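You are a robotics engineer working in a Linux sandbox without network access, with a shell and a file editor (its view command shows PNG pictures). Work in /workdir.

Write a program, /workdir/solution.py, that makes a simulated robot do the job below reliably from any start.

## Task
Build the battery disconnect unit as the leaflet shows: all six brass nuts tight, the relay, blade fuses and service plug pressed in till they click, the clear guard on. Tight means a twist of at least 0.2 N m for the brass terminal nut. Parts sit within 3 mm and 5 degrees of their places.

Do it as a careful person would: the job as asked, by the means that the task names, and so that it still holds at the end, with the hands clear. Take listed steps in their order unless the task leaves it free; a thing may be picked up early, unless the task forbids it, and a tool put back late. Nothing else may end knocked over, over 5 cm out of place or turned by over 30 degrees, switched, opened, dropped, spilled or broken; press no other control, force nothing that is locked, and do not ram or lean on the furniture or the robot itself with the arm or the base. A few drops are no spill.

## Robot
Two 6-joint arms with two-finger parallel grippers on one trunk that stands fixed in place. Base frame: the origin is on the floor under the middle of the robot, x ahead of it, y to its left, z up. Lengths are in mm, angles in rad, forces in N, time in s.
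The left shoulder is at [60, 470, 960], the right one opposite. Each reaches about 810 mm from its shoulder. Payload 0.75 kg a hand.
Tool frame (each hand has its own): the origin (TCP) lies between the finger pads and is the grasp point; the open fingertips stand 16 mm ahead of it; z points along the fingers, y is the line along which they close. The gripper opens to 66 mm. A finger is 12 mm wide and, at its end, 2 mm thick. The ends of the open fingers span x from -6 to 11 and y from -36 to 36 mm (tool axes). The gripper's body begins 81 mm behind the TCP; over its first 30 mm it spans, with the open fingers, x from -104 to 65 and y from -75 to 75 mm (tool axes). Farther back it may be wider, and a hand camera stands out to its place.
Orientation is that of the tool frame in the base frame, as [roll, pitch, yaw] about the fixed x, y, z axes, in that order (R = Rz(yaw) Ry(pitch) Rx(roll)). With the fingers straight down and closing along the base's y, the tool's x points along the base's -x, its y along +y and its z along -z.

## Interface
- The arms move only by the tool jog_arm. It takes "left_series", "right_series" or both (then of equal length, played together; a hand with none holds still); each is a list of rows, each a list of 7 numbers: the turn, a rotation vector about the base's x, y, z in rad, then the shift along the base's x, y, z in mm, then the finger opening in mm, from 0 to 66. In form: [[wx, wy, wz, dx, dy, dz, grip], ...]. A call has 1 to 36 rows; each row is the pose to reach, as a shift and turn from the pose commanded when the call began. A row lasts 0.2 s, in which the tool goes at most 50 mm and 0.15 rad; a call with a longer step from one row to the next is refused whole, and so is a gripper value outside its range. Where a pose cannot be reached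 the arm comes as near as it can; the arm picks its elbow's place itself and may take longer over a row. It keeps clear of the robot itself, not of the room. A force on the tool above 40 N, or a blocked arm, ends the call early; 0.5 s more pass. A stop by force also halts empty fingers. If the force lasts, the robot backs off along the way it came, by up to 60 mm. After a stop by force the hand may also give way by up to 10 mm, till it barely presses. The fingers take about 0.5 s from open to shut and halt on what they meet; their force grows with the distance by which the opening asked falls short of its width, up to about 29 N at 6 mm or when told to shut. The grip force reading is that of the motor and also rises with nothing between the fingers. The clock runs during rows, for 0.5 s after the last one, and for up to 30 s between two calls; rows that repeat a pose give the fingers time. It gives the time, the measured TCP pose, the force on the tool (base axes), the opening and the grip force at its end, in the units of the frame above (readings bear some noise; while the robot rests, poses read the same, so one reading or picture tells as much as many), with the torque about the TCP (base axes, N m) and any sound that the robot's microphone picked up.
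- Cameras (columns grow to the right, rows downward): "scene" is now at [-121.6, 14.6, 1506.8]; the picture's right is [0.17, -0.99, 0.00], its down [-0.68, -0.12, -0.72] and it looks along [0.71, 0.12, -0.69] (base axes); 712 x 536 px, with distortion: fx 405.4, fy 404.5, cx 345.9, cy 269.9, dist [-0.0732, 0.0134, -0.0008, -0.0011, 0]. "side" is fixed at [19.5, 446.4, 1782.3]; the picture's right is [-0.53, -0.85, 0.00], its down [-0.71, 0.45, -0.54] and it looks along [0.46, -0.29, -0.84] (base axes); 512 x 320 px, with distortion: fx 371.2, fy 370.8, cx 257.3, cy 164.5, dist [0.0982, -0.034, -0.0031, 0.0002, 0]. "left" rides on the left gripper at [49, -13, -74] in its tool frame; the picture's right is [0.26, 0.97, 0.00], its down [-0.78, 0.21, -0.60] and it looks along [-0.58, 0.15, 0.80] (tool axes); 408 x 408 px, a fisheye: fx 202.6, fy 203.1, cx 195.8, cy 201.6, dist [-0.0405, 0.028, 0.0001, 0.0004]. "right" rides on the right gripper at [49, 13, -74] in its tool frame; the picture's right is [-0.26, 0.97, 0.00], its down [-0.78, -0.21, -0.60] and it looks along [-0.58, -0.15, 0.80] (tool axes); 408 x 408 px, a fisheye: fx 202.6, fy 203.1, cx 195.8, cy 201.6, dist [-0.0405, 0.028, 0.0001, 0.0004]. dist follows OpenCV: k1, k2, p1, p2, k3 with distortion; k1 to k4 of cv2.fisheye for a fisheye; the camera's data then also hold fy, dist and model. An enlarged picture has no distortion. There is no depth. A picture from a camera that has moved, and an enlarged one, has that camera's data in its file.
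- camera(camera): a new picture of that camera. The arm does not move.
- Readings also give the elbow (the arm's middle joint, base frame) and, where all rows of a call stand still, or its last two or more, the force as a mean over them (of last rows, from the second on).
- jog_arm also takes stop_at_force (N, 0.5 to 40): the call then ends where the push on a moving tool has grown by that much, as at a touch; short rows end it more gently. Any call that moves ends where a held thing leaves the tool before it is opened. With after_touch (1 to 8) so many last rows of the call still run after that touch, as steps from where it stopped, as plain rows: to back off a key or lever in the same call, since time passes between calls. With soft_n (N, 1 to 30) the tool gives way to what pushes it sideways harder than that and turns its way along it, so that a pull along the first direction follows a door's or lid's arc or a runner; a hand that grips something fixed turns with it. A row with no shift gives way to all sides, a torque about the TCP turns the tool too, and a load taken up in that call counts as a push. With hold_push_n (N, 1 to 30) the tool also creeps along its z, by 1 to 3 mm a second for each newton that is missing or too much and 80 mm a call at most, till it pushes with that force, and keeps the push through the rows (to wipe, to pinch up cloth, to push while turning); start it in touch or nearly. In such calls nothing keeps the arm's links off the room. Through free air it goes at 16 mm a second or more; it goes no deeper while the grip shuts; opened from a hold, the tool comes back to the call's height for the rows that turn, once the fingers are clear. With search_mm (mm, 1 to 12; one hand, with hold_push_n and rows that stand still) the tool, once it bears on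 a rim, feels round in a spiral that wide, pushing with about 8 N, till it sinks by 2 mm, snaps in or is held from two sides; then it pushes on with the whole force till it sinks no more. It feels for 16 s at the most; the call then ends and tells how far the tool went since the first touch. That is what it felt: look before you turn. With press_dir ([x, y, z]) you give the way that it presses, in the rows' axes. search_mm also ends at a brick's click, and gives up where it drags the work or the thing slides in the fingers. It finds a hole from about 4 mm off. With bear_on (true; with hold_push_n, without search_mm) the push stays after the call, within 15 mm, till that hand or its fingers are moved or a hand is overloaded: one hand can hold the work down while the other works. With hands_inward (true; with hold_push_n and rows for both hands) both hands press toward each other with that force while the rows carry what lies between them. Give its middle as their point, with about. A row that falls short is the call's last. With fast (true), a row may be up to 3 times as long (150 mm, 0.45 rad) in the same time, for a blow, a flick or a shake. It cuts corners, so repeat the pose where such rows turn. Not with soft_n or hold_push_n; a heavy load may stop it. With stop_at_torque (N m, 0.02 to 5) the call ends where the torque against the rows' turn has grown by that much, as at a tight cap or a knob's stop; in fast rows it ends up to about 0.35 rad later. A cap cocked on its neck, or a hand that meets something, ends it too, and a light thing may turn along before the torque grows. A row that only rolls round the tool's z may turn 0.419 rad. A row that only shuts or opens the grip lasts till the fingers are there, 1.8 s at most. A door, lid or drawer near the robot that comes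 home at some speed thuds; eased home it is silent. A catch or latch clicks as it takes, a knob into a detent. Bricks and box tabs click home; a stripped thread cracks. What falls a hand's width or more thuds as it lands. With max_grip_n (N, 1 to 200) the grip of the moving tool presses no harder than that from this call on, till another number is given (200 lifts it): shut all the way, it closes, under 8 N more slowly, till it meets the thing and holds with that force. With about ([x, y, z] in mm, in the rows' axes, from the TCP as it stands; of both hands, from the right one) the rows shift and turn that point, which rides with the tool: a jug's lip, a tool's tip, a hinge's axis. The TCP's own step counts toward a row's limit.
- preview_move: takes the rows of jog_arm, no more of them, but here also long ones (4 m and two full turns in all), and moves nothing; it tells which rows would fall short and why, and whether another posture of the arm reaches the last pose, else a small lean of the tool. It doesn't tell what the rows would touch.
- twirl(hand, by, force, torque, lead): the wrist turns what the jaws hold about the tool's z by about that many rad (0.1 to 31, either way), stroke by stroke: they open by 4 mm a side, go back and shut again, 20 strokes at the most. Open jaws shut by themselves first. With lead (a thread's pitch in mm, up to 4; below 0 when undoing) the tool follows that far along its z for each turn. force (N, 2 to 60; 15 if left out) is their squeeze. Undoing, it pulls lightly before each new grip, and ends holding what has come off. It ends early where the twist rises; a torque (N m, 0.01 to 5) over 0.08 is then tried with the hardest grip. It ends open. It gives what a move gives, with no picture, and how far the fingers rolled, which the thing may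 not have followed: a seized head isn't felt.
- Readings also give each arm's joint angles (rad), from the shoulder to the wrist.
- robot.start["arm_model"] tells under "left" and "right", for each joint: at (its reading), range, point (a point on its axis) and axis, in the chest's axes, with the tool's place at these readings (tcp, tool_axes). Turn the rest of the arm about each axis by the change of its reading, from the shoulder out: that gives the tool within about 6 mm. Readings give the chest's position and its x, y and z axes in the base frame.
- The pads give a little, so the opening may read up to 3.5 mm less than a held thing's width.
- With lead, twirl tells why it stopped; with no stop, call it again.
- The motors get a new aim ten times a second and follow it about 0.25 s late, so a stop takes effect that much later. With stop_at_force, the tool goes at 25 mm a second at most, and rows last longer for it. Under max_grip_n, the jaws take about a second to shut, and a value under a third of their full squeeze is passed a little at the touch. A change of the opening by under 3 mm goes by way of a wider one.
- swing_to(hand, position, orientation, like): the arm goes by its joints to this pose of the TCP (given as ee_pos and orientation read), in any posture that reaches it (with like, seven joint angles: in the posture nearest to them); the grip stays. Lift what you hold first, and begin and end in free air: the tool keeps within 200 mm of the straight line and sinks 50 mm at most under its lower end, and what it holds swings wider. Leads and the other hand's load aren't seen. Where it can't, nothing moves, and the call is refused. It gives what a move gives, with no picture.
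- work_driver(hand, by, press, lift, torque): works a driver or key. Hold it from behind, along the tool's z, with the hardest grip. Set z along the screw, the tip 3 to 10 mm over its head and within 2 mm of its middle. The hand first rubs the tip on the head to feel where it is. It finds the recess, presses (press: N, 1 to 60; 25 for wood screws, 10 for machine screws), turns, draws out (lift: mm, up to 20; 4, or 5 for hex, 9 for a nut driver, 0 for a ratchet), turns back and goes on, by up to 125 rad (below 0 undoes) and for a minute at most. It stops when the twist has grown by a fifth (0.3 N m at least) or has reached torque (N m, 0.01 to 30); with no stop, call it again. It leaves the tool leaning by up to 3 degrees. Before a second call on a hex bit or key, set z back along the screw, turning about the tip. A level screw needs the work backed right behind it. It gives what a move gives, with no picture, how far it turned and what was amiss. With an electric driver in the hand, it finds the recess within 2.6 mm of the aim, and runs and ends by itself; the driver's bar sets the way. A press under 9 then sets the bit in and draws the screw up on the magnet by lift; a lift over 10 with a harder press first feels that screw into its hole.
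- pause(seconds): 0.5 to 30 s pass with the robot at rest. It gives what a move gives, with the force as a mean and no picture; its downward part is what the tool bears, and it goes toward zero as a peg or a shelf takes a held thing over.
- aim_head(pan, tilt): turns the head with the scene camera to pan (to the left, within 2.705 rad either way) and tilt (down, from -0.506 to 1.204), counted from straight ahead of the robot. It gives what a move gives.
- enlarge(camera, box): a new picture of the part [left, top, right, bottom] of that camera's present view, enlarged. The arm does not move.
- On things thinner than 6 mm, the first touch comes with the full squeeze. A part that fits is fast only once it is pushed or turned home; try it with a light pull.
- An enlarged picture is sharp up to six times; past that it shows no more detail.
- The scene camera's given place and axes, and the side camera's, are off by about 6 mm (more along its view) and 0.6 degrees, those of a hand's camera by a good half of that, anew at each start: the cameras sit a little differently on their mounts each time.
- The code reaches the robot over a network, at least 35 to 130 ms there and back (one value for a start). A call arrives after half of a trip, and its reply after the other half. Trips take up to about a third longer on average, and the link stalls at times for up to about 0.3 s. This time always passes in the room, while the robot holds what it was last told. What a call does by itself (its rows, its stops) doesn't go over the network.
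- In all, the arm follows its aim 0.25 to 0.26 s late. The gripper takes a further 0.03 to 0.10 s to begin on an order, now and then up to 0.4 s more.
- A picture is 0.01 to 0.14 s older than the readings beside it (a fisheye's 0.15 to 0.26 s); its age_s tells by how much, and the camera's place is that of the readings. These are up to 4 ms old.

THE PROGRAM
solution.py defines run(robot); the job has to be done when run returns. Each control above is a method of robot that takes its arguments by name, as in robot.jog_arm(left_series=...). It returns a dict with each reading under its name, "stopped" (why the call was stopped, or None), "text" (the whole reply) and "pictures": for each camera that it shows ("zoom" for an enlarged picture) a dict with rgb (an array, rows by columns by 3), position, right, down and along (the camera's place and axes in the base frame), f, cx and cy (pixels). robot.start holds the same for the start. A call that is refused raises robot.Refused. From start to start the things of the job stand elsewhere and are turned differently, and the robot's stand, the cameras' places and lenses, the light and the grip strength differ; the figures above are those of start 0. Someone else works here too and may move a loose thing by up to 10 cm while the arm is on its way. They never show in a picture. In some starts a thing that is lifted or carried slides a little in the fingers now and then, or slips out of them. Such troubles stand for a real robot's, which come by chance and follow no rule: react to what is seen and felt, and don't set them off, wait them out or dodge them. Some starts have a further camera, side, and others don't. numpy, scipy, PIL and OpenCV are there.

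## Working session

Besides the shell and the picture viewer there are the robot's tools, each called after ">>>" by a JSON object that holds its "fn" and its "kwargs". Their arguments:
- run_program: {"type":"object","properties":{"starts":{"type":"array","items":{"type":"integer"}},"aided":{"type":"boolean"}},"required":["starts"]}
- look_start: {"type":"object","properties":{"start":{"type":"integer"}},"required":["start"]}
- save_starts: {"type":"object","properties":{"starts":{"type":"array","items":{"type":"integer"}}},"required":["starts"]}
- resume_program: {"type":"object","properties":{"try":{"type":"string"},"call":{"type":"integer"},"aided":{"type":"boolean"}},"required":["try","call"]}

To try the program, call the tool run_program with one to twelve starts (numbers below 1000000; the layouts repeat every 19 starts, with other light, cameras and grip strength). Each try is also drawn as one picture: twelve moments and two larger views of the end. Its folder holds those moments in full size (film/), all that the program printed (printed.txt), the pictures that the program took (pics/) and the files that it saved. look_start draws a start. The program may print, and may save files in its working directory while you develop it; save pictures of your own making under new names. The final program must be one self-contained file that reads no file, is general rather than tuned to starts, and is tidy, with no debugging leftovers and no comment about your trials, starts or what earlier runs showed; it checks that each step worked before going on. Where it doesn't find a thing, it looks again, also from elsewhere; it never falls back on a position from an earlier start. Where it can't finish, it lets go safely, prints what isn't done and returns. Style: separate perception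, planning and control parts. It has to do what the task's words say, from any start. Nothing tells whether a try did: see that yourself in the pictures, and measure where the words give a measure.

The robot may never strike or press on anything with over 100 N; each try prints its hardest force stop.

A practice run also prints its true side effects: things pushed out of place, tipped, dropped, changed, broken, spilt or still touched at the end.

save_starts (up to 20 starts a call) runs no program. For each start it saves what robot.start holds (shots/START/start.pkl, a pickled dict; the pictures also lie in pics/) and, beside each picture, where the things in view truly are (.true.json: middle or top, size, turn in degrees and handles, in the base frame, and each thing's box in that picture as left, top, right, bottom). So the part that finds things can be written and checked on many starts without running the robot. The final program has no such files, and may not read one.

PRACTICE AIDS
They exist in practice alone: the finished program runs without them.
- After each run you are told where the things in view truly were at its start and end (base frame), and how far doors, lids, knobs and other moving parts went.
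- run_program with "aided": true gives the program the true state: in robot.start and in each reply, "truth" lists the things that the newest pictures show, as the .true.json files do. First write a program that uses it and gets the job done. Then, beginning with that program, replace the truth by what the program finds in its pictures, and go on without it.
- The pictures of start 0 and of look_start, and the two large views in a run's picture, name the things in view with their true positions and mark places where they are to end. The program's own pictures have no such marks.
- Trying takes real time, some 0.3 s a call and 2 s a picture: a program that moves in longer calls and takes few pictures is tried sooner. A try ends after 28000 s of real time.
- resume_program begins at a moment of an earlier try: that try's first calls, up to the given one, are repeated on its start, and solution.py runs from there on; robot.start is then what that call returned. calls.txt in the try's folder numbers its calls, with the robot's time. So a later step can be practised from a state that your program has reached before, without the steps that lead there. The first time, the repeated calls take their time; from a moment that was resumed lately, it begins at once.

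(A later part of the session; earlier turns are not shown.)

```bash
cd /workdir; cat src/i_holds.py
```

```text
from h_sight import *  # build: drop

# ----------------------------------------------------------------------------
# Planning: how each thing can be held, and where it belongs
# ----------------------------------------------------------------------------

PINCH = np.array([3.0, 0.0, 11.0])      # where the pads bear, in the tool frame
HOVER = 42.0                            # a hand comes to a hold, and leaves it, from so far back
LIFT = 30.0                             # a thing is lifted straight up by so much
PITCH = 1.25                            # of the studs' thread
STROKE_STEP = 7.5                       # between the poses of a stroke (degrees)
NUT_OPENING = 34.0                      # how far the fingers open between two strokes

Grip = namedtuple("Grip", "centre axis width cost", defaults=[0.0])
# depth: how far the thing sinks in from where it first meets the chassis; sights: where it does so; entered: the depth that shows it is in.
Place = namedtuple("Place", "name kind pose depth sights entered clicks", defaults=[2.5, False])
# pick: the tool's pose in the thing's frame as the fingers shut; hold: the same once the thing has turned to the fingers.
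Move = namedtuple("Move", "thing arm pick hold width opening goal final")
# A thing of this kind, at this spot, was to be taken by this arm with its tool's axes so.
Attempt = namedtuple("Attempt", "kind spot arm axes")


def around(axis, start, degrees):
    return [rot_exp(axis * a * DEG) @ start for a in degrees]


GRIPS = {
    CONTACTOR: [Grip((0, 0, 38), axis, 41.4, 2 * axis[0] ** 2) for axis in around(UP, Y_AXIS, (0, -18, 18, -34, 34))]
    + [Grip((0, 0, z), axis, 41.4, cost) for axis in around(UP, Y_AXIS, range(0, 180, 15)) for z, cost in ((24, 2.0), (14, 4.0))],
    SENSOR: [Grip((0, 0, 2), Y_AXIS, 29.8), Grip((0, 0, 8), X_AXIS, 39.4, 0.8), Grip((0, 0, 0), UP, 22, 0.5)],
    MAIN_FUSE: [Grip((0, 0, 0), axis, 25.8) for axis in around(X_AXIS, Y_AXIS, range(0, 180, 12))] + [Grip((0, 0, z), X_AXIS, 51.6, 2.0) for z in (-11, 11)],
    NUT: [Grip((0, 0, 11.5), axis, 26.8) for axis in around(UP, X_AXIS, range(15, 180, 30))] + [Grip((0, 0, 8), UP, 16, 3.0)]
    + [Grip((0, 0, 7.5), axis, 26.8, 3.0) for axis in around(UP, X_AXIS, (15, 75, 135))],
    BARRIER: [Grip((x, 0, 55), Y_AXIS, 3, abs(x) / 12) for x in (0, -20, 20, -35, 35)],
    RELAY: [Grip((0, 0, 27), axis, 27.7) for axis in (X_AXIS, Y_AXIS)],
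    RESISTOR: [Grip((0, 0, 11), Y_AXIS, 15.8), Grip((0, 0, 11), X_AXIS, 47.8, 0.3), Grip((0, 0, 8.9), UP, 17.8, 0.5)]
    + [Grip((0, y, z), X_AXIS, 47.8, 3.0) for y in (-5, 5) for z in (7, 9.5)],
    **{kind: [Grip((x, 0, 26), Y_AXIS, 28.7, abs(x) / 8) for x in (0, -2.4, 2.4, -4.4, 4.4)] + [Grip((0, 0, 27), X_AXIS, 7.2, 0.2)]
       + [Grip((x, y, 16.9), UP, 33.8, 3.0 + abs(y) / 4) for x in (-3.6, 3.6) for y in (0, -7, 7)]
       + [Grip((x, 0, z), Y_AXIS, 28.7, 4.0) for x in (-4.4, 4.4) for z in (14, 33)] for kind in BLADE_FUSES},
    GUARD: [Grip((x, 0, 86), Y_AXIS, 16, abs(x) / 20) for x in (0, -14, 14)],
    PLUG: [Grip((0, 0, 48), X_AXIS, 13.8), Grip((0, 0, 48), Y_AXIS, 39.5), Grip((0, 0, 28), Y_AXIS, 47.6, 0.6), Grip((0, 0, 29), X_AXIS, 23.7, 0.3)],
}

RESTS = {
    CONTACTOR: UPRIGHT + ON_SIDE, SENSOR: UPRIGHT + ON_SIDE, NUT: UPRIGHT + ON_SIDE, BARRIER: [], RELAY: ON_FACE + ON_SIDE, RESISTOR: UPRIGHT + ON_SIDE,
    MAIN_FUSE: [rot_x(a * DEG) for a in range(0, 360, 60)], PLUG: UPRIGHT + ON_FACE, GUARD: UPRIGHT, **{kind: ON_FACE for kind in BLADE_FUSES},
}

BAR_ENDS = np.array([(-47.5, 0, 0), (47.5, 0, 0)])
BARS = [Place("back contactor", CONTACTOR, shift(47.5, POST_Y[1], FLOOR), 15.2, BAR_ENDS + 45 * UP),
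        Place("front contactor", CONTACTOR, shift(47.5, POST_Y[0], FLOOR), 15.2, BAR_ENDS + 45 * UP),
        Place("main fuse", MAIN_FUSE, shift(-47.5, POST_Y[1], 64.5), 12.2, BAR_ENDS),
        Place("current sensor", SENSOR, shift(-47.5, POST_Y[0], 68.3), 12.2, BAR_ENDS - 4 * UP)]
NUTS = [Place(f"{row} {column} nut", NUT, shift(x, y, top - 8.9), 9.8, [6 * UP], 1.3)
        for row, y in zip(("back", "front"), POST_Y[::-1]) for column, x, top in zip(("left", "middle", "right"), POST_X, STUD_TOP)]
PLATE = Place("barrier plate", BARRIER, shift(0, 36, FLOOR), 25.6, [(-108, 0, 0), (108, 0, 0)])
SMALL_PARTS = [Place("relay", RELAY, shift(-26, SOCKET_Y, 20.7), 10.8, [4 * UP], clicks=True),
               Place("resistor", RESISTOR, shift(-92.1, SOCKET_Y, FLOOR), 10.4, [(-30, 0, 0), (30, 0, 0)])]
SMALL_PARTS += [Place(kind.name, kind, shift(x, SOCKET_Y, 19.5), 12, [4 * UP], clicks=True) for kind, x in zip(BLADE_FUSES, FUSE_X.values())]
COVER = Place("guard", GUARD, shift(0, 36, FLOOR), 9.8, [(x, y, 10) for x in (-127, 127) for y in (-67, 67)])
SERVICE = Place("service plug", PLUG, shift(108, SOCKET_Y, 19.5), 16, [6 * UP], clicks=True)
PLACES = [*BARS, *NUTS, PLATE, *SMALL_PARTS, COVER, SERVICE]

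PALM_POINTS = {side: shape.skin(12.0) for side, shape in PALM_SHAPES.items()}
FINGER_POINTS = FINGER_SHAPES[1].skin(5.0)
FINGER_MARGINS = (16 - FINGER_POINTS[:, 2]) / 45


def spread(poses, points):
    """The points as each of the poses carries them."""
    return np.asarray(points, np.float32) @ poses[..., :3, :3].swapaxes(-1, -2).astype(np.float32) + poses[..., None, :3, 3].astype(np.float32)


def finger_frames(tools, openings):
    """The frames in which FINGER_POINTS give the two fingers of each tool."""
    frames = np.array([tools, tools * (1, -1, 1, 1)])
    frames[..., 3] += frames[..., 1] * np.asarray(openings)[..., None] / 2
    return frames


def backed(tools, by=HOVER):
    """Poses of the tool, drawn back along its fingers."""
    return tools @ shift(z=-by)


def clear_of(shape, tools, openings):
    """For each pose of the tool in a shape's frame: whether the hand keeps out of the shape."""
    parts = [*spread(finger_frames(tools, openings), FINGER_POINTS), *(spread(tools, points) for points in PALM_POINTS.values())]
    return np.array([shape.gap(points, 1.0).min() > 0 for points in np.concatenate(parts, 1)], bool)


def askew(tools, yaw, lean):
    """Poses of the tool, turned about their pinch: about the upright, and so that one finger goes lower than the other."""
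    axes, result = unit(np.cross(tools[:, :3, 1], UP)), tools.copy()
    result[:, :3, :3] = rot_z(yaw * DEG) @ Rotation.from_rotvec(axes * lean * DEG).as_matrix() @ tools[:, :3, :3]
    result[:, :3, 3] += (tools - result)[:, :3, :3] @ PINCH + 0.1 * abs(lean) * UP
    return result


class Holds:
    """The ways to hold a kind of thing: poses of the tool in the thing's frame, with the width between the fingers and a cost."""

    def __init__(self, kind):
        holds = []
        for grip in GRIPS[kind]:
            start = -UP if abs(grip.axis[2]) < 1e-6 else X_AXIS
            for z, y in itertools.product(around(grip.axis, start, np.arange(0, 360, 7.5)), (grip.axis, -grip.axis)):
                R = np.c_[np.cross(y, z), y, z]
                holds.append((make_pose(R, grip.centre - R @ PINCH), grip.width, grip.cost))
        poses, widths, costs = (np.array(column) for column in zip(*holds))
        clear = clear_of(kind.shape, poses, widths + 2)
        self.poses, self.widths, self.costs = poses[clear], widths[clear], costs[clear]


def from_above(tools):
    """Which poses of the tool point downward enough, with the fingers side by side."""
    return (tools[..., 2, 2] < -math.cos(56 * DEG)) & (np.abs(tools[..., 2, 1]) < math.sin(33 * DEG))


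def slant_cost(tools):
    return (np.arccos(np.clip(-tools[..., 2, 2], -1, 1)) / (42 * DEG)) ** 2 + (tools[..., 2, 1] / 0.33) ** 2


def posture_cost(arm, tools, lift=LIFT, weight=0.0):
    """How awkward it is for the arm to hold its tool at these poses; inf where it can't, or can't lift it from there."""
    q = arm.model.solve(tools)
    slack = np.minimum(joint_slack(q), joint_slack(arm.model.solve(shift(z=lift) @ tools)))
    stretch = (np.maximum(0, BENT + 0.25 - q[..., 2]) / 0.3) ** 2 + weight * (np.maximum(0, BENT + 0.1 - q[..., 2]) / 0.3) ** 2
    cost = slant_cost(tools) + 1.2 * np.exp(-np.abs(slack) / 0.05) + stretch
    return np.where(slack > 0.012, cost, np.inf)


class Relief:
    """The height of what stands on the bench, in cells of 1 mm, and the same grown sideways: it tells how far points keep from it."""

    CORNER, SIZE = np.array([150, -780], np.float32), (720, 1560)
    RADII = (0, 1, 2, 3, 5, 8, 14, 24, 40)

    def __init__(self, bodies, bench_z):
        height = np.full(self.SIZE[::-1], bench_z, np.float32)
        pieces = [apply(body.pose, piece.points) for body in bodies for piece in body.shape.pieces if piece.face is None]
        for points in sorted(pieces, key=lambda points: points[:, 2].max()):
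            outline = cv2.convexHull(np.round(16 * (points[:, :2] - self.CORNER)).astype(np.int32))
            cv2.fillConvexPoly(height, outline, points[:, 2].max(), shift=4)
        self.grown = {0: height}
        for radius in range(1, self.RADII[-1] + 1):
            height = cv2.dilate(height, cv2.getStructuringElement(cv2.MORPH_CROSS if radius % 2 else cv2.MORPH_RECT, (3, 3)))
            if radius in self.RADII:
                self.grown[radius] = height

    def cells(self, points):
        x, y = (np.clip(points[..., k] - self.CORNER[k] + 0.5, 0, self.SIZE[k] - 1).astype(np.int32) for k in (0, 1))
        return y * self.SIZE[0] + x

    def gap(self, poses, points, limit, margins=0.0):
        """For each pose: the least gap, less its margin, of the points that it carries; up to limit, and below 0 for a touch."""
        least = []
        for some in np.array_split(poses.reshape(-1, 4, 4), poses.size // 8000 + 1):
            carried = spread(some, points)
            cells, z = self.cells(carried).ravel(), carried[..., 2].ravel()
            gaps, near = np.full(len(z), -np.inf, np.float32), slice(None)
            for radius in self.RADII[min(np.searchsorted(self.RADII, limit + np.max(margins)), len(self.RADII) - 1)::-1]:
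                gaps[near] = np.maximum(gaps[near], np.minimum(radius, z[near] - self.grown[radius].ravel()[cells[near]]))
                near = np.arange(len(z))[near][gaps[near] < radius]
            least.append((gaps.reshape(len(some), len(points)) - margins).min(1, initial=limit))
        return np.concatenate(least).reshape(poses.shape[:-2])

    def palm_gap(self, arm, tools, limit):
        return self.gap(tools, PALM_POINTS[arm.side], limit, 4.0)

    def finger_gap(self, tools, openings, limit):
        return self.gap(finger_frames(tools, openings), FINGER_POINTS, limit, FINGER_MARGINS).min(0)

    def hand_gap(self, arm, tools, openings, limit):
        return np.minimum(self.palm_gap(arm, tools, limit), self.finger_gap(tools, openings, limit))

    def access(self, arm, tools, widths, plays):
        """What it costs to bring open fingers to these poses, inf where there is no room, and how wide they then open."""
        tools = shift(z=1.2) @ tools
        palm = np.minimum(self.palm_gap(arm, tools, 3.0), self.palm_gap(arm, backed(tools), 3.0))
        costs, openings = [], np.array([np.minimum(WIDEST, widths + 2 * play) for play in plays])
        shut = self.finger_gap(tools, widths + 3, 0.0) > -1.0
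        for play, opening in zip(plays, openings):
            gap = np.minimum(palm, self.finger_gap(tools, opening, 3.0))
            costs.append(np.where(shut & (gap > 0.4), 0.3 * (3 - gap) + 0.1 * (plays[0] - play), np.inf))
        return np.min(costs, 0), np.choose(np.argmin(costs, 0), openings)

    def room(self, points):
        """How far points lie from any thing or step of the ground."""
        level = self.grown[0]
        free = (self.grown[1] < level + 1) & (level < level.min() + MAT + 1)
        return cv2.distanceTransform(free.astype(np.uint8), cv2.DIST_L2, 3).ravel()[self.cells(points)]
```

```bash
cd /workdir; cat src/i_planning.py
```

```text
from i_holds import *  # build: drop
from scipy.optimize import linear_sum_assignment  # build: import

# ----------------------------------------------------------------------------
# Planning: moves, regrasps and ways that keep clear of everything
# ----------------------------------------------------------------------------

# For each arm and hold: what it costs, how wide the fingers open for it, and the tool's pose.
Ways = namedtuple("Ways", "costs openings tools")
NO_PLAN = np.inf, None


def lies_in(thing, zone):
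    return zone.shape.gap(apply(thing.pose, thing.shape.skin(5.0)), 1).min() < 0


class Planner:
    REGRASP = 3.0       # the cost of setting a thing down and taking it anew
    DEAR = 14.0         # a plan that costs more is worth a wider search

    def __init__(self, world, arms):
        self.world, self.arms = world, arms
        self.holds = functools.cache(Holds)

    def relief(self, without=(), more=()):
        return Relief(self.world.bodies(without) + self.world.furniture + list(more), self.world.bench_z)

    def _ways(self, kind, tools, relief, plays, lift=LIFT):
        """The ways to bring a hand to these poses, one for each of a kind's holds. plays: how far off the fingers may stand."""
        holds, ways = self.holds(kind), Ways(*np.full((2, len(self.arms), len(tools)), np.inf), np.array([tools] * len(self.arms)))
        for arm, costs, openings in zip(self.arms, ways.costs, ways.openings):
            usable = from_above(tools)
            costs[usable] = posture_cost(arm, tools[usable], lift, kind.weight) + holds.costs[usable] / 2
            usable = np.isfinite(costs)
            extra, openings[usable] = relief.access(arm, tools[usable], holds.widths[usable], plays)
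            costs[usable] += extra
        return ways

    def _starts(self, thing, relief, shunned, skewed):
        """The ways to take the thing where it lies, also askew if so told; those like a shunned attempt cost more."""
        holds = self.holds(thing.kind)
        best = self._ways(thing.kind, thing.pose @ holds.poses, relief, (6.0, 3.0))
        yaws = (0,) if thing.kind.level else (0, -15, 15, -30, 30)
        for yaw, lean in list(itertools.product(yaws, (0, -10, 10, -20, 20)))[1:] if skewed else ():
            ways = self._ways(thing.kind, askew(thing.pose @ holds.poses, yaw, lean), relief, (9.0, 6.0))
            ways.costs[:] += 1 + math.hypot(yaw, lean) / 10
            better = ways.costs < best.costs
            better[better] = clear_of(thing.shape, inverse(thing.pose) @ ways.tools[better], ways.openings[better] - 3)
            for old, new in zip(best, ways):
                old[better] = new[better]
        for tried in (tried for tried in shunned if tried.kind is thing.kind and norm(tried.spot - thing.middle()) < 15):
            a = self.arms.index(tried.arm)
            best.costs[a, np.einsum("ij,hij->h", tried.axes, best.tools[a, :, :3, :3]) > 2.85] += 4
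        return best

    def ends(self, place, chassis, relief):
        """For each arm and hold: what it costs to put a thing into its place with the chassis at this pose, and by which of its turns."""
        goals = np.array([chassis @ place.pose @ make_pose(turn) for turn in place.kind.turns])
        costs = np.array([self._ways(place.kind, T @ self.holds(place.kind).poses, relief, (3.0,), place.depth + 15).costs for T in goals])
        return 1.3 * costs.min(0), goals[costs.argmin(0)]

    def _at_rest(self, kind, R):
        """For each arm and hold: about what it costs on the bare bench, when a thing lies turned by R."""
        holds, costs = self.holds(kind), np.full((len(self.arms), len(self.holds(kind).poses)), np.inf)
        tools = shift(500, 0, self.world.bench_z) @ self._lying(kind, R) @ holds.poses
        usable, bare = from_above(tools), Relief([], self.world.bench_z)
        for arm, row in zip(self.arms, costs):
            row[usable] = holds.costs[usable] / 2 + bare.access(arm, tools[usable], holds.widths[usable], (4.5,))[0]
        return costs, slant_cost(tools)

    def _with_regrasp(self, kind, ends):
        """The costs of ends, where the same arm may set the thing down once more on the way."""
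        options = [ends]
        for R in RESTS[kind]:
            there = sum(self._at_rest(kind, R))
            options.append(there + (there + ends).min(1, keepdims=True) + self.REGRASP + 1)
        return np.min(options, 0)

    def _move(self, thing, starts, way, goal, final):
        holds, (a, h) = self.holds(thing.kind), np.unravel_index(way, starts.costs.shape)
        return Move(thing, self.arms[a], inverse(thing.pose) @ starts.tools[a, h], holds.poses[h], holds.widths[h], starts.openings[a, h], goal, final)

    def _chain(self, thing, place, shunned, ignored=()):
        """The cost of the cheapest chain of moves that takes the thing to its place, and the first of them."""
        relief = self.relief([thing, *ignored])
        ends, goals = self.ends(place, self.world.chassis.pose, relief)
        for skewed in (False, True):
            starts = self._starts(thing, relief, shunned, skewed)
            direct = starts.costs + ends
            best = direct.min(), self._move(thing, starts, direct.argmin(), goals.reshape(-1, 4, 4)[direct.argmin()], True)
            for regrasps in (1, 2):
                if best[0] > regrasps * (self.REGRASP + 2):
                    onward = ends if regrasps == 1 else self._with_regrasp(thing.kind, ends)
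                    cost, move = self._to_rest(thing, starts, onward, bound=best[0] - self.REGRASP)
                    best = (cost + self.REGRASP, move) if move else best
            if best[0] < self.DEAR:
                break
        return best if best[0] < np.inf else NO_PLAN

    def next_move(self, thing, place, shunned=()):
        """The next move toward having the thing in its place, which may be to take another one out of the way; or None."""
        cost, move = self._chain(thing, place, shunned)
        self.cost = cost  # build: drop
        if cost > self.DEAR:
            centres = np.array([thing.middle(), apply(self.world.chassis.pose @ place.pose, thing.shape.middle)])
            apart = {other: np.linalg.norm(centres - other.middle(), axis=1).min() for other in self.world.things if other is not thing and not other.place}
            near = sorted((other for other in apart if apart[other] < 170 + other.shape.radius), key=apart.get)
            for count in range(1, len(near) + 1):
                if self._chain(thing, place, shunned, near[:count])[0] < cost - 2 * self.REGRASP:
                    zones = [Body(Shape([drum(x, y, span(self.world.bench_z, 2 * FLOOR), 320, "clear")]), np.eye(4)) for x, y, _ in centres]
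                    return self.aside(near[count - 1], zones, shunned) or move
        return move or self.aside(thing, (), shunned)

    def aside(self, thing, keep_off, shunned, onward=None):
        """A move that sets the thing down somewhere else with room, or None."""
        relief, best = self.relief([thing]), NO_PLAN
        for skewed in (False, True):
            if best[0] > self.DEAR:
                best = self._to_rest(thing, self._starts(thing, relief, shunned, skewed), onward, keep_off)
        return best[1]

    def _to_rest(self, thing, starts, onward, keep_off=(), bound=np.inf):
        """The cost of the cheapest move, under bound, that sets the thing down, and that move. onward: what it then costs to go on with each arm and hold."""
        relief, best = self.relief([thing] * (onward is not None), keep_off), NO_PLAN
        for rank, R in enumerate(self._faces(thing)):
            cost, way, rest = self._by_rest(thing, R, relief, starts.costs + 0.5 * (rank > 0), onward, min(bound, best[0]))
            if rest is not None:
                best = cost, self._move(thing, starts, way, rest, False)
        return best

    def putting_costs(self, arm, poses, anyhow=False):
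        """What it costs the arm to put what it holds, as it holds it, at each of these poses; anyhow: only how far it is from being able to."""
        tools = poses @ inverse(arm.held.grasp)
        gaps = self.relief([arm.held.thing]).hand_gap(arm, shift(z=2) @ tools, arm.width() + 7, 1.0)
        if anyhow:
            return -np.minimum(joint_slack(arm.model.solve(tools)), 0.3) - gaps / 20
        return posture_cost(arm, tools, 20, arm.held.thing.kind.weight) + np.where(gaps > -2, 1 - gaps, np.inf)

    def goal_as_held(self, arm, place, anyhow=False):
        """The least cost of putting the held thing into its place, and the pose on the chassis that has it."""
        goals = np.array([place.pose @ make_pose(turn) for turn in place.kind.turns])
        costs = self.putting_costs(arm, self.world.chassis.pose @ goals, anyhow)
        return costs.min(), goals[costs.argmin()]

    def put_away(self, arm, keep_off=()):
        """A pose in which the arm can set down what it holds, or None."""
        thing, best = arm.held.thing, NO_PLAN
        for R in self._faces(thing):
            poses, costs = self._rests(thing, R, self.relief([thing], keep_off), [[arm]])
            costs += self.putting_costs(arm, poses)
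            if costs.min(initial=np.inf) < best[0]:
                best = costs.min(), poses[costs.argmin()]
        return best[1]

    def off_the_ground(self, thing, tool, opening):
        """The tool's pose at a thing, raised a little if the fingertips would else touch something."""
        poses = np.array([shift(z=z) @ tool for z in np.arange(0, 3.1, 0.5)])
        gaps = self.relief([thing]).finger_gap(poses, opening, 0.7)
        return poses[np.argmax(gaps > gaps.max() - 0.05)]

    def allotment(self, chassis):
        """Which loose thing goes to which empty place, by the places' names, so that the ways are short."""
        filled, result = [thing.place.name for thing in self.world.things if thing.place], {}
        for kind in PARTS:
            places = [place for place in PLACES if place.kind is kind and place.name not in filled]
            things = [thing for thing in self.world.of_kind(kind) if not thing.place]
            places = places[:len(things)]
            far = np.array([norm(thing.middle() - (chassis @ place.pose)[:3, 3]) for place in places for thing in things])
            result.update({places[p].name: things[t] for p, t in zip(*linear_sum_assignment(far.reshape(len(places), len(things)) ** 2))})
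        return result

    @staticmethod
    def _faces(thing):
        """The ways in which the thing can lie, the nearest to its present one first."""
        faces = sorted(RESTS[thing.kind], key=lambda R: -R[2] @ thing.pose[2, :3])
        return faces if not faces or faces[0][2] @ thing.pose[2, :3] > 0.8 else [levelled(thing.pose[:3, :3])] + faces

    @staticmethod
    def _lying(kind, R):
        """The pose in which a thing turned by R rests on the origin."""
        return make_pose(R, -np.r_[(R @ kind.shape.middle)[:2], (kind.shape.hull @ R[2]).min()])

    def _rests(self, thing, R, relief, reachers, most=900):
        """Poses in which the thing, turned by R and any yaw, would lie level and clear, and their costs. reachers: lists of arms, of which one each should be near."""
        spots = apply(self.world.bench, np.stack(np.meshgrid(np.arange(-540, 541, 20.0), np.arange(-180, 201, 20.0), [0.0]), -1).reshape(-1, 3))
        spots[:, 2], room = self.world.ground(spots), relief.room(spots)
        costs = np.maximum(0, 50 - room) / 30 + np.linalg.norm(spots - thing.middle(), axis=1) / 600 + 0.5 * ~self.world.on_bench(spots, 50)
        far = sum(np.maximum(0, np.min([np.linalg.norm((spots - arm.chain.shoulder)[:, :2], axis=1) for arm in arms], 0) - 500) for arms in reachers)
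        chosen = np.array([k for k in np.argsort(costs + far / 60) if room[k] > 18], int)
        turned = np.array([self._lying(thing.kind, rot_z(a * DEG) @ R) for a in range(0, 360, 15)])
        outline = spread(turned, thing.shape.skin(max(6.0, thing.shape.radius / 10)))
        feet = outline[:, outline[0, :, 2] < MAT + 3]
        poses, pose_costs = [], []
        for k in chosen:
            clear = (relief.grown[8].ravel()[relief.cells(outline + spots[k])] < spots[k, 2] + np.maximum(1, outline[..., 2] - 8)).all(1)
            borne = (relief.grown[0].ravel()[relief.cells(1.15 * feet + spots[k])] > spots[k, 2] - 1) & self.world.on_bench(feet + spots[k], 12)
            poses += list(shift(*spots[k]) @ turned[clear & borne.all(1)])
            pose_costs += [costs[k]] * (len(poses) - len(pose_costs))
            if len(poses) > most:
                break
        return np.array(poses).reshape(-1, 4, 4), np.array(pose_costs)

    def _by_rest(self, thing, R, relief, first, last, bound):
        """The cheapest rest, under bound, at which a hold of those in first gives way to one in last: its cost, that first hold, and its pose."""
        kind, holds, best = thing.kind, self.holds(thing.kind), (bound, None, None)
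        (plain, slant), stages = self._at_rest(kind, R), []
        for ways in (first,) if last is None else (first, last):
            options = []
            for arm, costs in zip(self.arms, ways + plain):
                order = [h for h in np.argsort(costs + slant)[:70] if costs[h] + slant[h] < bound]
                options += [(arm, holds.poses[order], costs[order])] if order else []
            if not options:
                return best
            stages.append(options)
        poses, costs = self._rests(thing, R, relief, [[arm for arm, _, _ in options] for options in stages])
        hopes = costs + sum(np.min([(posture_cost(arm, poses[:, None] @ grasps, LIFT, kind.weight) + own).min(1) for arm, grasps, own in options], 0) for options in stages)
        for k in np.argsort(hopes)[:30]:
            if hopes[k] < best[0] - 0.15:
                there = self._ways(kind, poses[k] @ holds.poses, relief, (4.5,)).costs
                cost = costs[k] + (first + there).min() + (0 if last is None else (last + there).min())
                if cost < best[0]:
                    best = cost, (first + there).argmin(), poses[k]
        return best

    def drag(self, thing):
        """For a low thing that leaves no room for the fingers: an arm, the pose in which
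        its shut fingers bear on top of it, and the way to slide it to where it can be taken."""
        relief, alone, middle = self.relief([thing]), Relief([thing], self.world.bench_z), thing.middle()
        top, ground = np.r_[middle[:2], alone.grown[5].ravel()[alone.cells(middle)]], self.world.ground(middle[None])[0]
        outline = np.maximum(apply(thing.pose, thing.shape.skin(4.0)), (-np.inf, -np.inf, ground + 3))
        turns = [tool_axes(tilt * DEG, heading, heading + yaw * DEG) for tilt in range(0, 55, 9) for heading in np.arange(-6, 7) * 15 * DEG for yaw in (0, 180)]
        tools = np.array([make_pose(R, top - R @ FINGER_POINTS[np.argmin(FINGER_POINTS @ R[2])]) for R in turns])
        best = np.inf, None
        for heading, length in itertools.product(np.arange(0, 360, 30) * DEG, (30, 60) if top[2] < ground + 32 else ()):
            path = np.array([shift(far * math.cos(heading), far * math.sin(heading)) for far in np.linspace(0, length, 7)])
            gaps, there = relief.gap(path, outline, 2.0), Thing(thing.kind, path[-1] @ thing.pose)
            if gaps.min() < gaps[0] or gaps[-1] < 2 or np.ptp(self.world.ground(spread(path, middle[None]))) or not self.world.on_bench(there.middle(), 30):
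                continue
            onward = self._starts(there, relief, (), False).costs.min() + length / 40
            for arm in self.arms if onward < best[0] else ():
                costs = posture_cost(arm, tools) + posture_cost(arm, path[-1] @ tools) + onward
                costs[relief.hand_gap(arm, path[::3, None] @ tools, 0.0, 2.0).min(0) < 1] = np.inf
                if costs.min() < best[0]:
                    best = costs.min(), (arm, tools[costs.argmin()], path[-1, :3, 3])
        if best[1] is None:
            raise Trouble(f"no hand can get at the {thing.kind.name}")
        return best[1]

    def chassis_goal(self):
        """Where the arms reach all of the chassis: drawn up to the bench's front edge."""
        corners = apply(inverse(self.world.bench), self.world.chassis.corners())
        return shift(*self.world.bench[:3, 1] * (BENCH_Y[0] - corners[:, 1].min())) @ self.world.chassis.pose

    def foreseen(self, chassis, places):
        """The relief of the bare bench with the chassis at this pose and these places filled."""
        bodies = [Body(CHASSIS.shape, chassis)] + [Body(place.kind.shape, chassis @ place.pose) for place in places]
        return Relief(bodies + self.world.trays + self.world.furniture, self.world.bench_z)

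    def staging_move(self, thing, ends, lane, shunned=()):
        """Before the chassis fills the lane, the one place that both arms reach well: a move that takes the thing
        out of the lane, or over to the arm that has to fit it. None if there is no need or no way."""
        onward = self._with_regrasp(thing.kind, ends)
        if lies_in(thing, lane):
            return self.aside(thing, [lane], shunned, onward) or self.aside(thing, [lane], shunned)
        near, fitting = self._starts(thing, self.relief([thing]), (), False).costs.min(1), ends.min(1)
        near = near if near.min() < np.inf else np.array([norm(thing.middle() - arm.chain.shoulder) / 10 for arm in self.arms])
        if (near + fitting).min() > near.min() + fitting.min() + 4.5:
            onward[fitting.argmax()] = np.inf
            return self.aside(thing, (), shunned, onward)
        return None

    def lane(self, goal):
        """The room that the chassis needs on its way to goal."""
        corners = np.vstack([apply(T, CHASSIS.shape.hull * (1.06, 1.06, 1)) for T in (self.world.chassis.pose, goal)])
        outline = cv2.boxPoints(cv2.minAreaRect(corners[:, :2].astype(np.float32)))
        return Body(Shape([Piece([(*xy, self.world.bench_z + z) for xy in outline for z in (-5, FLOOR)], "clear")]), np.eye(4))

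    def tow_holds(self, goal):
        """Poses in which the two hands hold a post each, well apart, and can draw the chassis to goal."""
        chassis, options = self.world.chassis, []
        others = [piece for piece in chassis.shape.pieces if piece.points[:, 2].max() < 45 and piece.points[:, 2].min() < FLOOR + 1]
        turns = np.array([rot_z(yaw * DEG) @ rot_y(tilt * DEG) @ rot_x(math.pi) for yaw in range(0, 360, 10) for tilt in range(-45, 46, 5)])
        posts = [Body(Shape([drum(x, y, (FLOOR, STUD_TOP[0]), 24.3, "white")]), chassis.pose) for x in POST_X for y in POST_Y]
        for post in posts:
            relief, centre = self.relief([chassis], [Body(Shape(others), chassis.pose)] + [p for p in posts if p is not post]), post.middle()
            tools = np.array([make_pose(R, centre - 3 * UP - R @ PINCH) for R in turns])
            row = []
            for arm in self.arms:
                costs = posture_cost(arm, tools) + posture_cost(arm, goal @ inverse(chassis.pose) @ tools)
                costs += (np.maximum(0, 1.6 - arm.model.solve(tools)[:, 2]) / 0.25) ** 2 + np.where(relief.hand_gap(arm, tools, 36, 3.0) > 2, 0, np.inf)
                row.append((costs.min(), tools[costs.argmin()], centre))
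            options.append(row)
        pairs = [(left[0] + right[0] + max(0, 180 - (left[2] - right[2])[1]) / 30, left[1], right[1])
                 for (left, _), (_, right) in itertools.permutations(options, 2) if (left[2] - right[2])[1] > 55]
        cost, *tools = min(pairs, key=lambda pair: pair[0])
        if cost == np.inf:
            raise Trouble("the hands can't get hold of the chassis")
        return tools

    def strokes(self, nut, centre):
        """The best way to turn a nut whose place is at this point: the arm, and the tool's poses through a stroke, about the point."""
        relief, best, yaws = self.relief([nut]), (np.inf, None, None), np.array([make_pose(rot_z(a * DEG)) for a in np.arange(0, -720, -STROKE_STEP)])
        for arm, tilt in itertools.product(self.arms, np.array([0, 10, -10, 17, -17, 24, -24, 31, -31, 38, -38, 45, -45]) * DEG):
            R = rot_y(tilt) @ rot_x(math.pi)
            poses = yaws @ make_pose(R, (0, 0, 12) - R @ PINCH)
            q, high = (arm.model.solve(shift(*centre + z * UP) @ poses) for z in (0, 12))
            usable = (np.minimum(joint_slack(q), joint_slack(high)) > 0.03) & (high[:, 2] > 0.8)
            usable[1:] &= np.abs(np.diff(q[:, 5])) < 1
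            usable[usable] = relief.hand_gap(arm, shift(*centre) @ poses[usable] @ shift(PINCH[0] * (tilt == 0)), NUT_OPENING, 3.0) > 0.4
            for first, last in np.flatnonzero(np.diff(np.r_[False, usable, False])).reshape(-1, 2):
                cost = (10 / max(last - first - 1, 0.1) + (0.4 if tilt == 0 else 1)) * (1 + tilt ** 2)
                if last - first > 2 and cost < best[0]:
                    best = cost, arm, poses[first:last]
        if best[1] is None:
            raise Trouble("no arm has room to turn the nut")
        return best[1:]

    @staticmethod
    def lifted(arm, q, height, drawn_in=0):
        """A posture like q with the tool at least so high, and drawn in toward the shoulder by so much, or as the arm's length needs."""
        T = arm.model.pose(q)
        inward = unit((arm.chain.shoulder - T[:3, 3]) * (1, 1, 0))
        for pull in range(drawn_in, 200, 10):
            result = arm.model.solve(shift(*pull * inward + max(0, height - T[2, 3]) * UP) @ T)
            if joint_slack(result) > min(0.02, joint_slack(q) - 0.01) and result[2] > BENT and abs(result[5] - q[5]) < 1:
                return result
        return q

    def route(self, arm, goal, opening, held=None):
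        """Joint waypoints from where the arm is to the posture goal, as low as is clear."""
        start, relief, best = arm.joints(), self.relief(held[:1] if held else ()), (-np.inf, None)
        lowest = max(arm.model.pose(q)[2, 3] for q in (start, goal))
        for rise, pull in [(None, 0)] + sorted(itertools.product((0, 30, 60, 100, 150, 210), (0, 60, 120)), key=sum):
            ups = [self.lifted(arm, q, lowest + rise, by) for q, by in ((start, 0), (start, pull), (goal, pull), (goal, 0)) if rise is not None]
            samples, way = [start], [0.0]
            for corner in ups + [goal]:
                step = arm.chain.jacobian((samples[-1] + corner) / 2) @ (corner - samples[-1])
                length = norm(step[:3]) + 100 * norm(step[3:])
                count = math.ceil(length / 10)
                samples += list(np.linspace(samples[-1], corner, count + 1)[1:])
                way += list(np.linspace(way[-1], way[-1] + length, count + 1)[1:])
            tools, way = np.array([arm.model.pose(q) for q in samples]), np.array(way)
            gaps = relief.hand_gap(arm, tools, opening, 14.0)
            if held:
                gaps = np.minimum(gaps, relief.gap(tools @ held[1], held[0].shape.skin(6.0), 14.0))
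            spare = (gaps - np.minimum(12.0, np.minimum(gaps[0] - 3 + way / 12, gaps[-1] - 3 + (way[-1] - way) / 12))).min()
            best = max(best, (spare, samples[1:] or [goal]), key=lambda option: option[0])
            if spare >= 0:
                break
        if best[0] < -9:
            raise Trouble(f"no clear way for the {arm.side} arm")
        return best[1]

    def lookouts(self, arm, target, count=60):
        """Postures, well clear of everything, from which the hand's camera sees a point."""
        random, tools = np.random.default_rng(0), []
        for _ in range(3000):
            point = target + (random.uniform(-220, 20), -arm.chain.sign * random.uniform(-60, 260), random.uniform(100, 150))
            heading = math.atan2(*(point - arm.chain.shoulder)[1::-1]) + random.uniform(-0.9, 0.9)
            T = make_pose(tool_axes(random.uniform(0, 0.9), heading, random.uniform(-math.pi, math.pi)), point)
            tools += [T] * bool(unit(apply(inverse(T @ arm.model.mount()), target))[2] > 0.85)
        tools = np.array(tools)
        q = arm.model.solve(tools)
        return list(q[(joint_slack(q) > 0.08) & (q[:, 2] > BENT - 0.1) & (self.relief().hand_gap(arm, tools, WIDEST, 36.0) > 30)][:count])
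```

```bash
cd /workdir; cat tmp/e1.py; cat tmp/stub.py; cat dev/rig.py; grep -n "FINGER_SHAPES\|def finger\|BLADE" -A3 src/d_models.py | head -70
```

```text
import re
def sub(f,a,b,n=1):
    p='/workdir/src/'+f; s=open(p).read(); assert s.count(a)>=1,(f,a[:60]); assert n!=1 or s.count(a)==1,(f,a[:60],s.count(a)); open(p,'w').write(s.replace(a,b))
def between(f,a,b,new):
    p='/workdir/src/'+f; s=open(p).read(); i=s.index(a); j=s.index(b,i+1) if b else len(s); open(p,'w').write(s[:i]+new+s[j:])
import sys; sys.path.insert(0,'/workdir/dev')
from rig import *
def run(robot):
    go(Job(robot))
"""helpers for experiments with the real modules"""
import sys,pickle,time,os,glob,io
sys.path[:0]=['/workdir/dev','/workdir/src','/workdir/tmp']
try:
    from k_job import *
except ModuleNotFoundError:
    from j_skills import *
from viz import overlay,label,sheet,plot
np.set_printoptions(precision=2,suppress=True,linewidth=200)
K=np.r_[1,1,1,57.3,57.3,57.3]
def things(r):
    t=r['truth']; return t['things'] if isinstance(t,dict) else t
def _named():
    N={}
    for k in [CHASSIS,*TRAYS,*PARTS]: N['kind '+k.name]=k; N['shape '+k.name]=k.shape
    for p in PLACES: N['place '+p.name]=p
    N['none']=None; N['deck']=DECK; N['leaflet']=LEAFLET; N['tub']=TUB
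    return N
class _P(pickle.Pickler):
    def persistent_id(self,o): return 'none' if isinstance(o,(Fit,Picture)) else self.ids.get(id(o))
class _U(pickle.Unpickler):
    def persistent_load(self,n): return self.named[n]
def checkpoint(w,tag):
    for t in w.world.things+[w.world.chassis]: t.debug=None
    w.eyes.last=None
    N=_named(); N['robot']=w.link.robot; N['holds']=w.planner.holds
    with open(f'ck_{w.link.calls:04d}_{tag}.pkl','wb') as f:
        p=_P(f); p.ids={id(v):k for k,v in N.items() if v is not None}; p.dump(w)
def restore(robot,path):
    w=_restore(robot,path)
    for a in w.arms: a.way=np.where(a.way>0,1.,-1.)
    w.link.__dict__.setdefault("sounds",[]); w.link.arms=w.arms
    return w
def _restore(robot,path):
    path=sorted(glob.glob(path if path[0]=='/' else '/workdir/runs/'+path))[-1]
    with open(path,'rb') as f:
        u=_U(f); u.named=_named(); u.named['robot']=robot; u.named['holds']=functools.cache(Holds); w=u.load()
    if robot is not None and 'left_ee_pos' in robot.start:
        d=max(norm(np.array(robot.start[s+'_ee_pos'])-w.link.readings[s+'_ee_pos']) for s in SIDES)
        if d>0.3: print('RESTORE differs',d)
    return w
_n=[0]
def show(fit,tag,size=360,bodies=None):
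    """saves the overlays of a fit"""
    ims=[]
    for pic in dict.fromkeys(p for p,b in fit.pairs):
        bs=[b for p,b in fit.pairs if p is pic]
        ims.append(label(overlay(pic,bs,fit.scene(pic),size,'all',most=500),tag+' '+' '.join('%.2f/%d'%fit.quality(b,pic) for b in bs[:3])))
    _n[0]+=1; cv2.imwrite(f'f{_n[0]:03d}_{tag.split()[0]}.jpg',np.hstack(ims)[...,::-1])
def snap(pics,tag,size=400):
    ims=[label(cv2.resize(p.rgb,(int(size*p.size[0]/p.size[1]),size),interpolation=cv2.INTER_AREA),tag) for p in pics]
    _n[0]+=1; cv2.imwrite(f'f{_n[0]:03d}_{tag.split()[0]}.jpg',np.hstack(ims)[...,::-1])
def keep_scene(pic,eyes):
    _n[0]+=1; k=1400/pic.size[0]; im=cv2.resize(np.minimum(pic.rgb,255).astype(np.uint8),None,fx=k,fy=k,interpolation=cv2.INTER_AREA)
    for t in eyes.world.things:
        cv2.polylines(im,[cv2.convexHull((pic.project(t.corners())*k).astype(np.int32))],True,(0,255,255) if t.place else (255,0,255),1)
    cv2.imwrite(f'f{_n[0]:03d}_stock.jpg',im[...,::-1])
def start_number(): return int(os.getcwd().split('start')[-1])
def go(w):
    import resource,traceback
    try: w.run()
    except Exception: traceback.print_exc(file=sys.stdout); print('CRASH')
    print('rss',resource.getrusage(0).ru_maxrss//1024,'cpu %.0f'%time.process_time()); print('\n'*3+' '*2500)

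# ---- logging of moves (dev only)
LOG=[]
def _patch():
    follow,confirm=Arm.follow,Arm.confirm
    def f(s,targets,opening=None,**o):
        q0=s.joints(); held=s.held; r=None
        try:
            r=follow(s,targets,opening,**o); return r
        finally:
            LOG.append(dict(call=s.link.calls,side=s.side,q0=q0,target=np.array(targets[-1]),n=len(targets),command=np.array(s.command),way=s.way.copy(),q=s.joints(),held=held and held.thing.kind.name,
                grasp=held and held.grasp,force=s.force(),stop=r,who=[sys._getframe(k).f_code.co_name for k in (1,2,3)]))
    def c(s,T,within):
        d=difference(T,s.pose())
        if norm(d[:3])>min(within,3.0): print('   miss',sys._getframe(1).f_code.co_name,sys._getframe(2).f_code.co_name,d*K,'q',s.joints(),'dq',1e3*(s.model.solve(T)-s.joints()),'way',s.way,'F',s.force())
        return confirm(s,T,within)
    Arm.follow,Arm.confirm=f,c
_patch()
_go=go
def go(w):
    _go(w); pickle.dump(LOG,open('log.pkl','wb'))

# ---- dev runs end after an hour of the robot's time
LIMIT=[3700]
_call=Link.call
def _limited(s,name,**a):
    if s.readings['clock']>LIMIT[0]: raise RuntimeError('dev time limit')
    return _call(s,name,**a)
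Link.call=_limited
117:def finger_pieces(side):
118-    """A finger of the shut hand, in the tool frame. The inner faces meet at the tips and part toward the palm."""
119-    sections = ((16, -2.5, 8.5, 0, 1.5), (-40, -23, 23, 6.3, 27), (-53, -27, 31, 7.8, 28), (-60, -25, 31, 8, 28), (-74, -18, 23, 8, 28))
120-    return [Piece([(x, side * y, z) for z, x0, x1, y0, y1 in pair for x in (x0, x1) for y in (y0, y1)], "finger", edges=False)
--
131:FINGER_SHAPES = {side: Shape(finger_pieces(side)) for side in (-1, 1)}
132-PALM_SHAPES = {side: Shape(palm_pieces(side)) for side in ("left", "right")}
133-FOREARM_SHAPE = Shape([box((-35, 35), (-45, 45), (-320, 30), "finger", edges=False)])
134-UPPER_ARM_SHAPE = Shape([box((-35, 35), (-45, 45), (0, 320), "finger", edges=False), box((0, 95), (-45, 45), (265, 335), "finger", edges=False)])
--
138:    return [Body(PALM_SHAPES[side], T)] + [Body(shape, T @ shift(y=s * opening / 2)) for s, shape in FINGER_SHAPES.items()]
139-
140-
141-HALF_TURN, QUARTER_TURN = rot_z(math.pi), make_pose(rot_z(math.pi / 2))
--
189:BLADE_FUSES = [Kind(colour + " blade fuse", blade_fuse_pieces(colour), ((colour, 7),)) for colour in FUSE_X]
190-GUARD = Kind("guard", guard_pieces(), (("orange", 12), ("yellow", 70)), level=True, plain=guard_top_pieces(), weight=2.2)
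191-PLUG = Kind("service plug", plug_pieces(), (("orange", 12),))
192:PARTS = [CONTACTOR, SENSOR, MAIN_FUSE, NUT, BARRIER, RELAY, RESISTOR, *BLADE_FUSES, GUARD, PLUG]
193-
194-
195-class Thing(Body):
```

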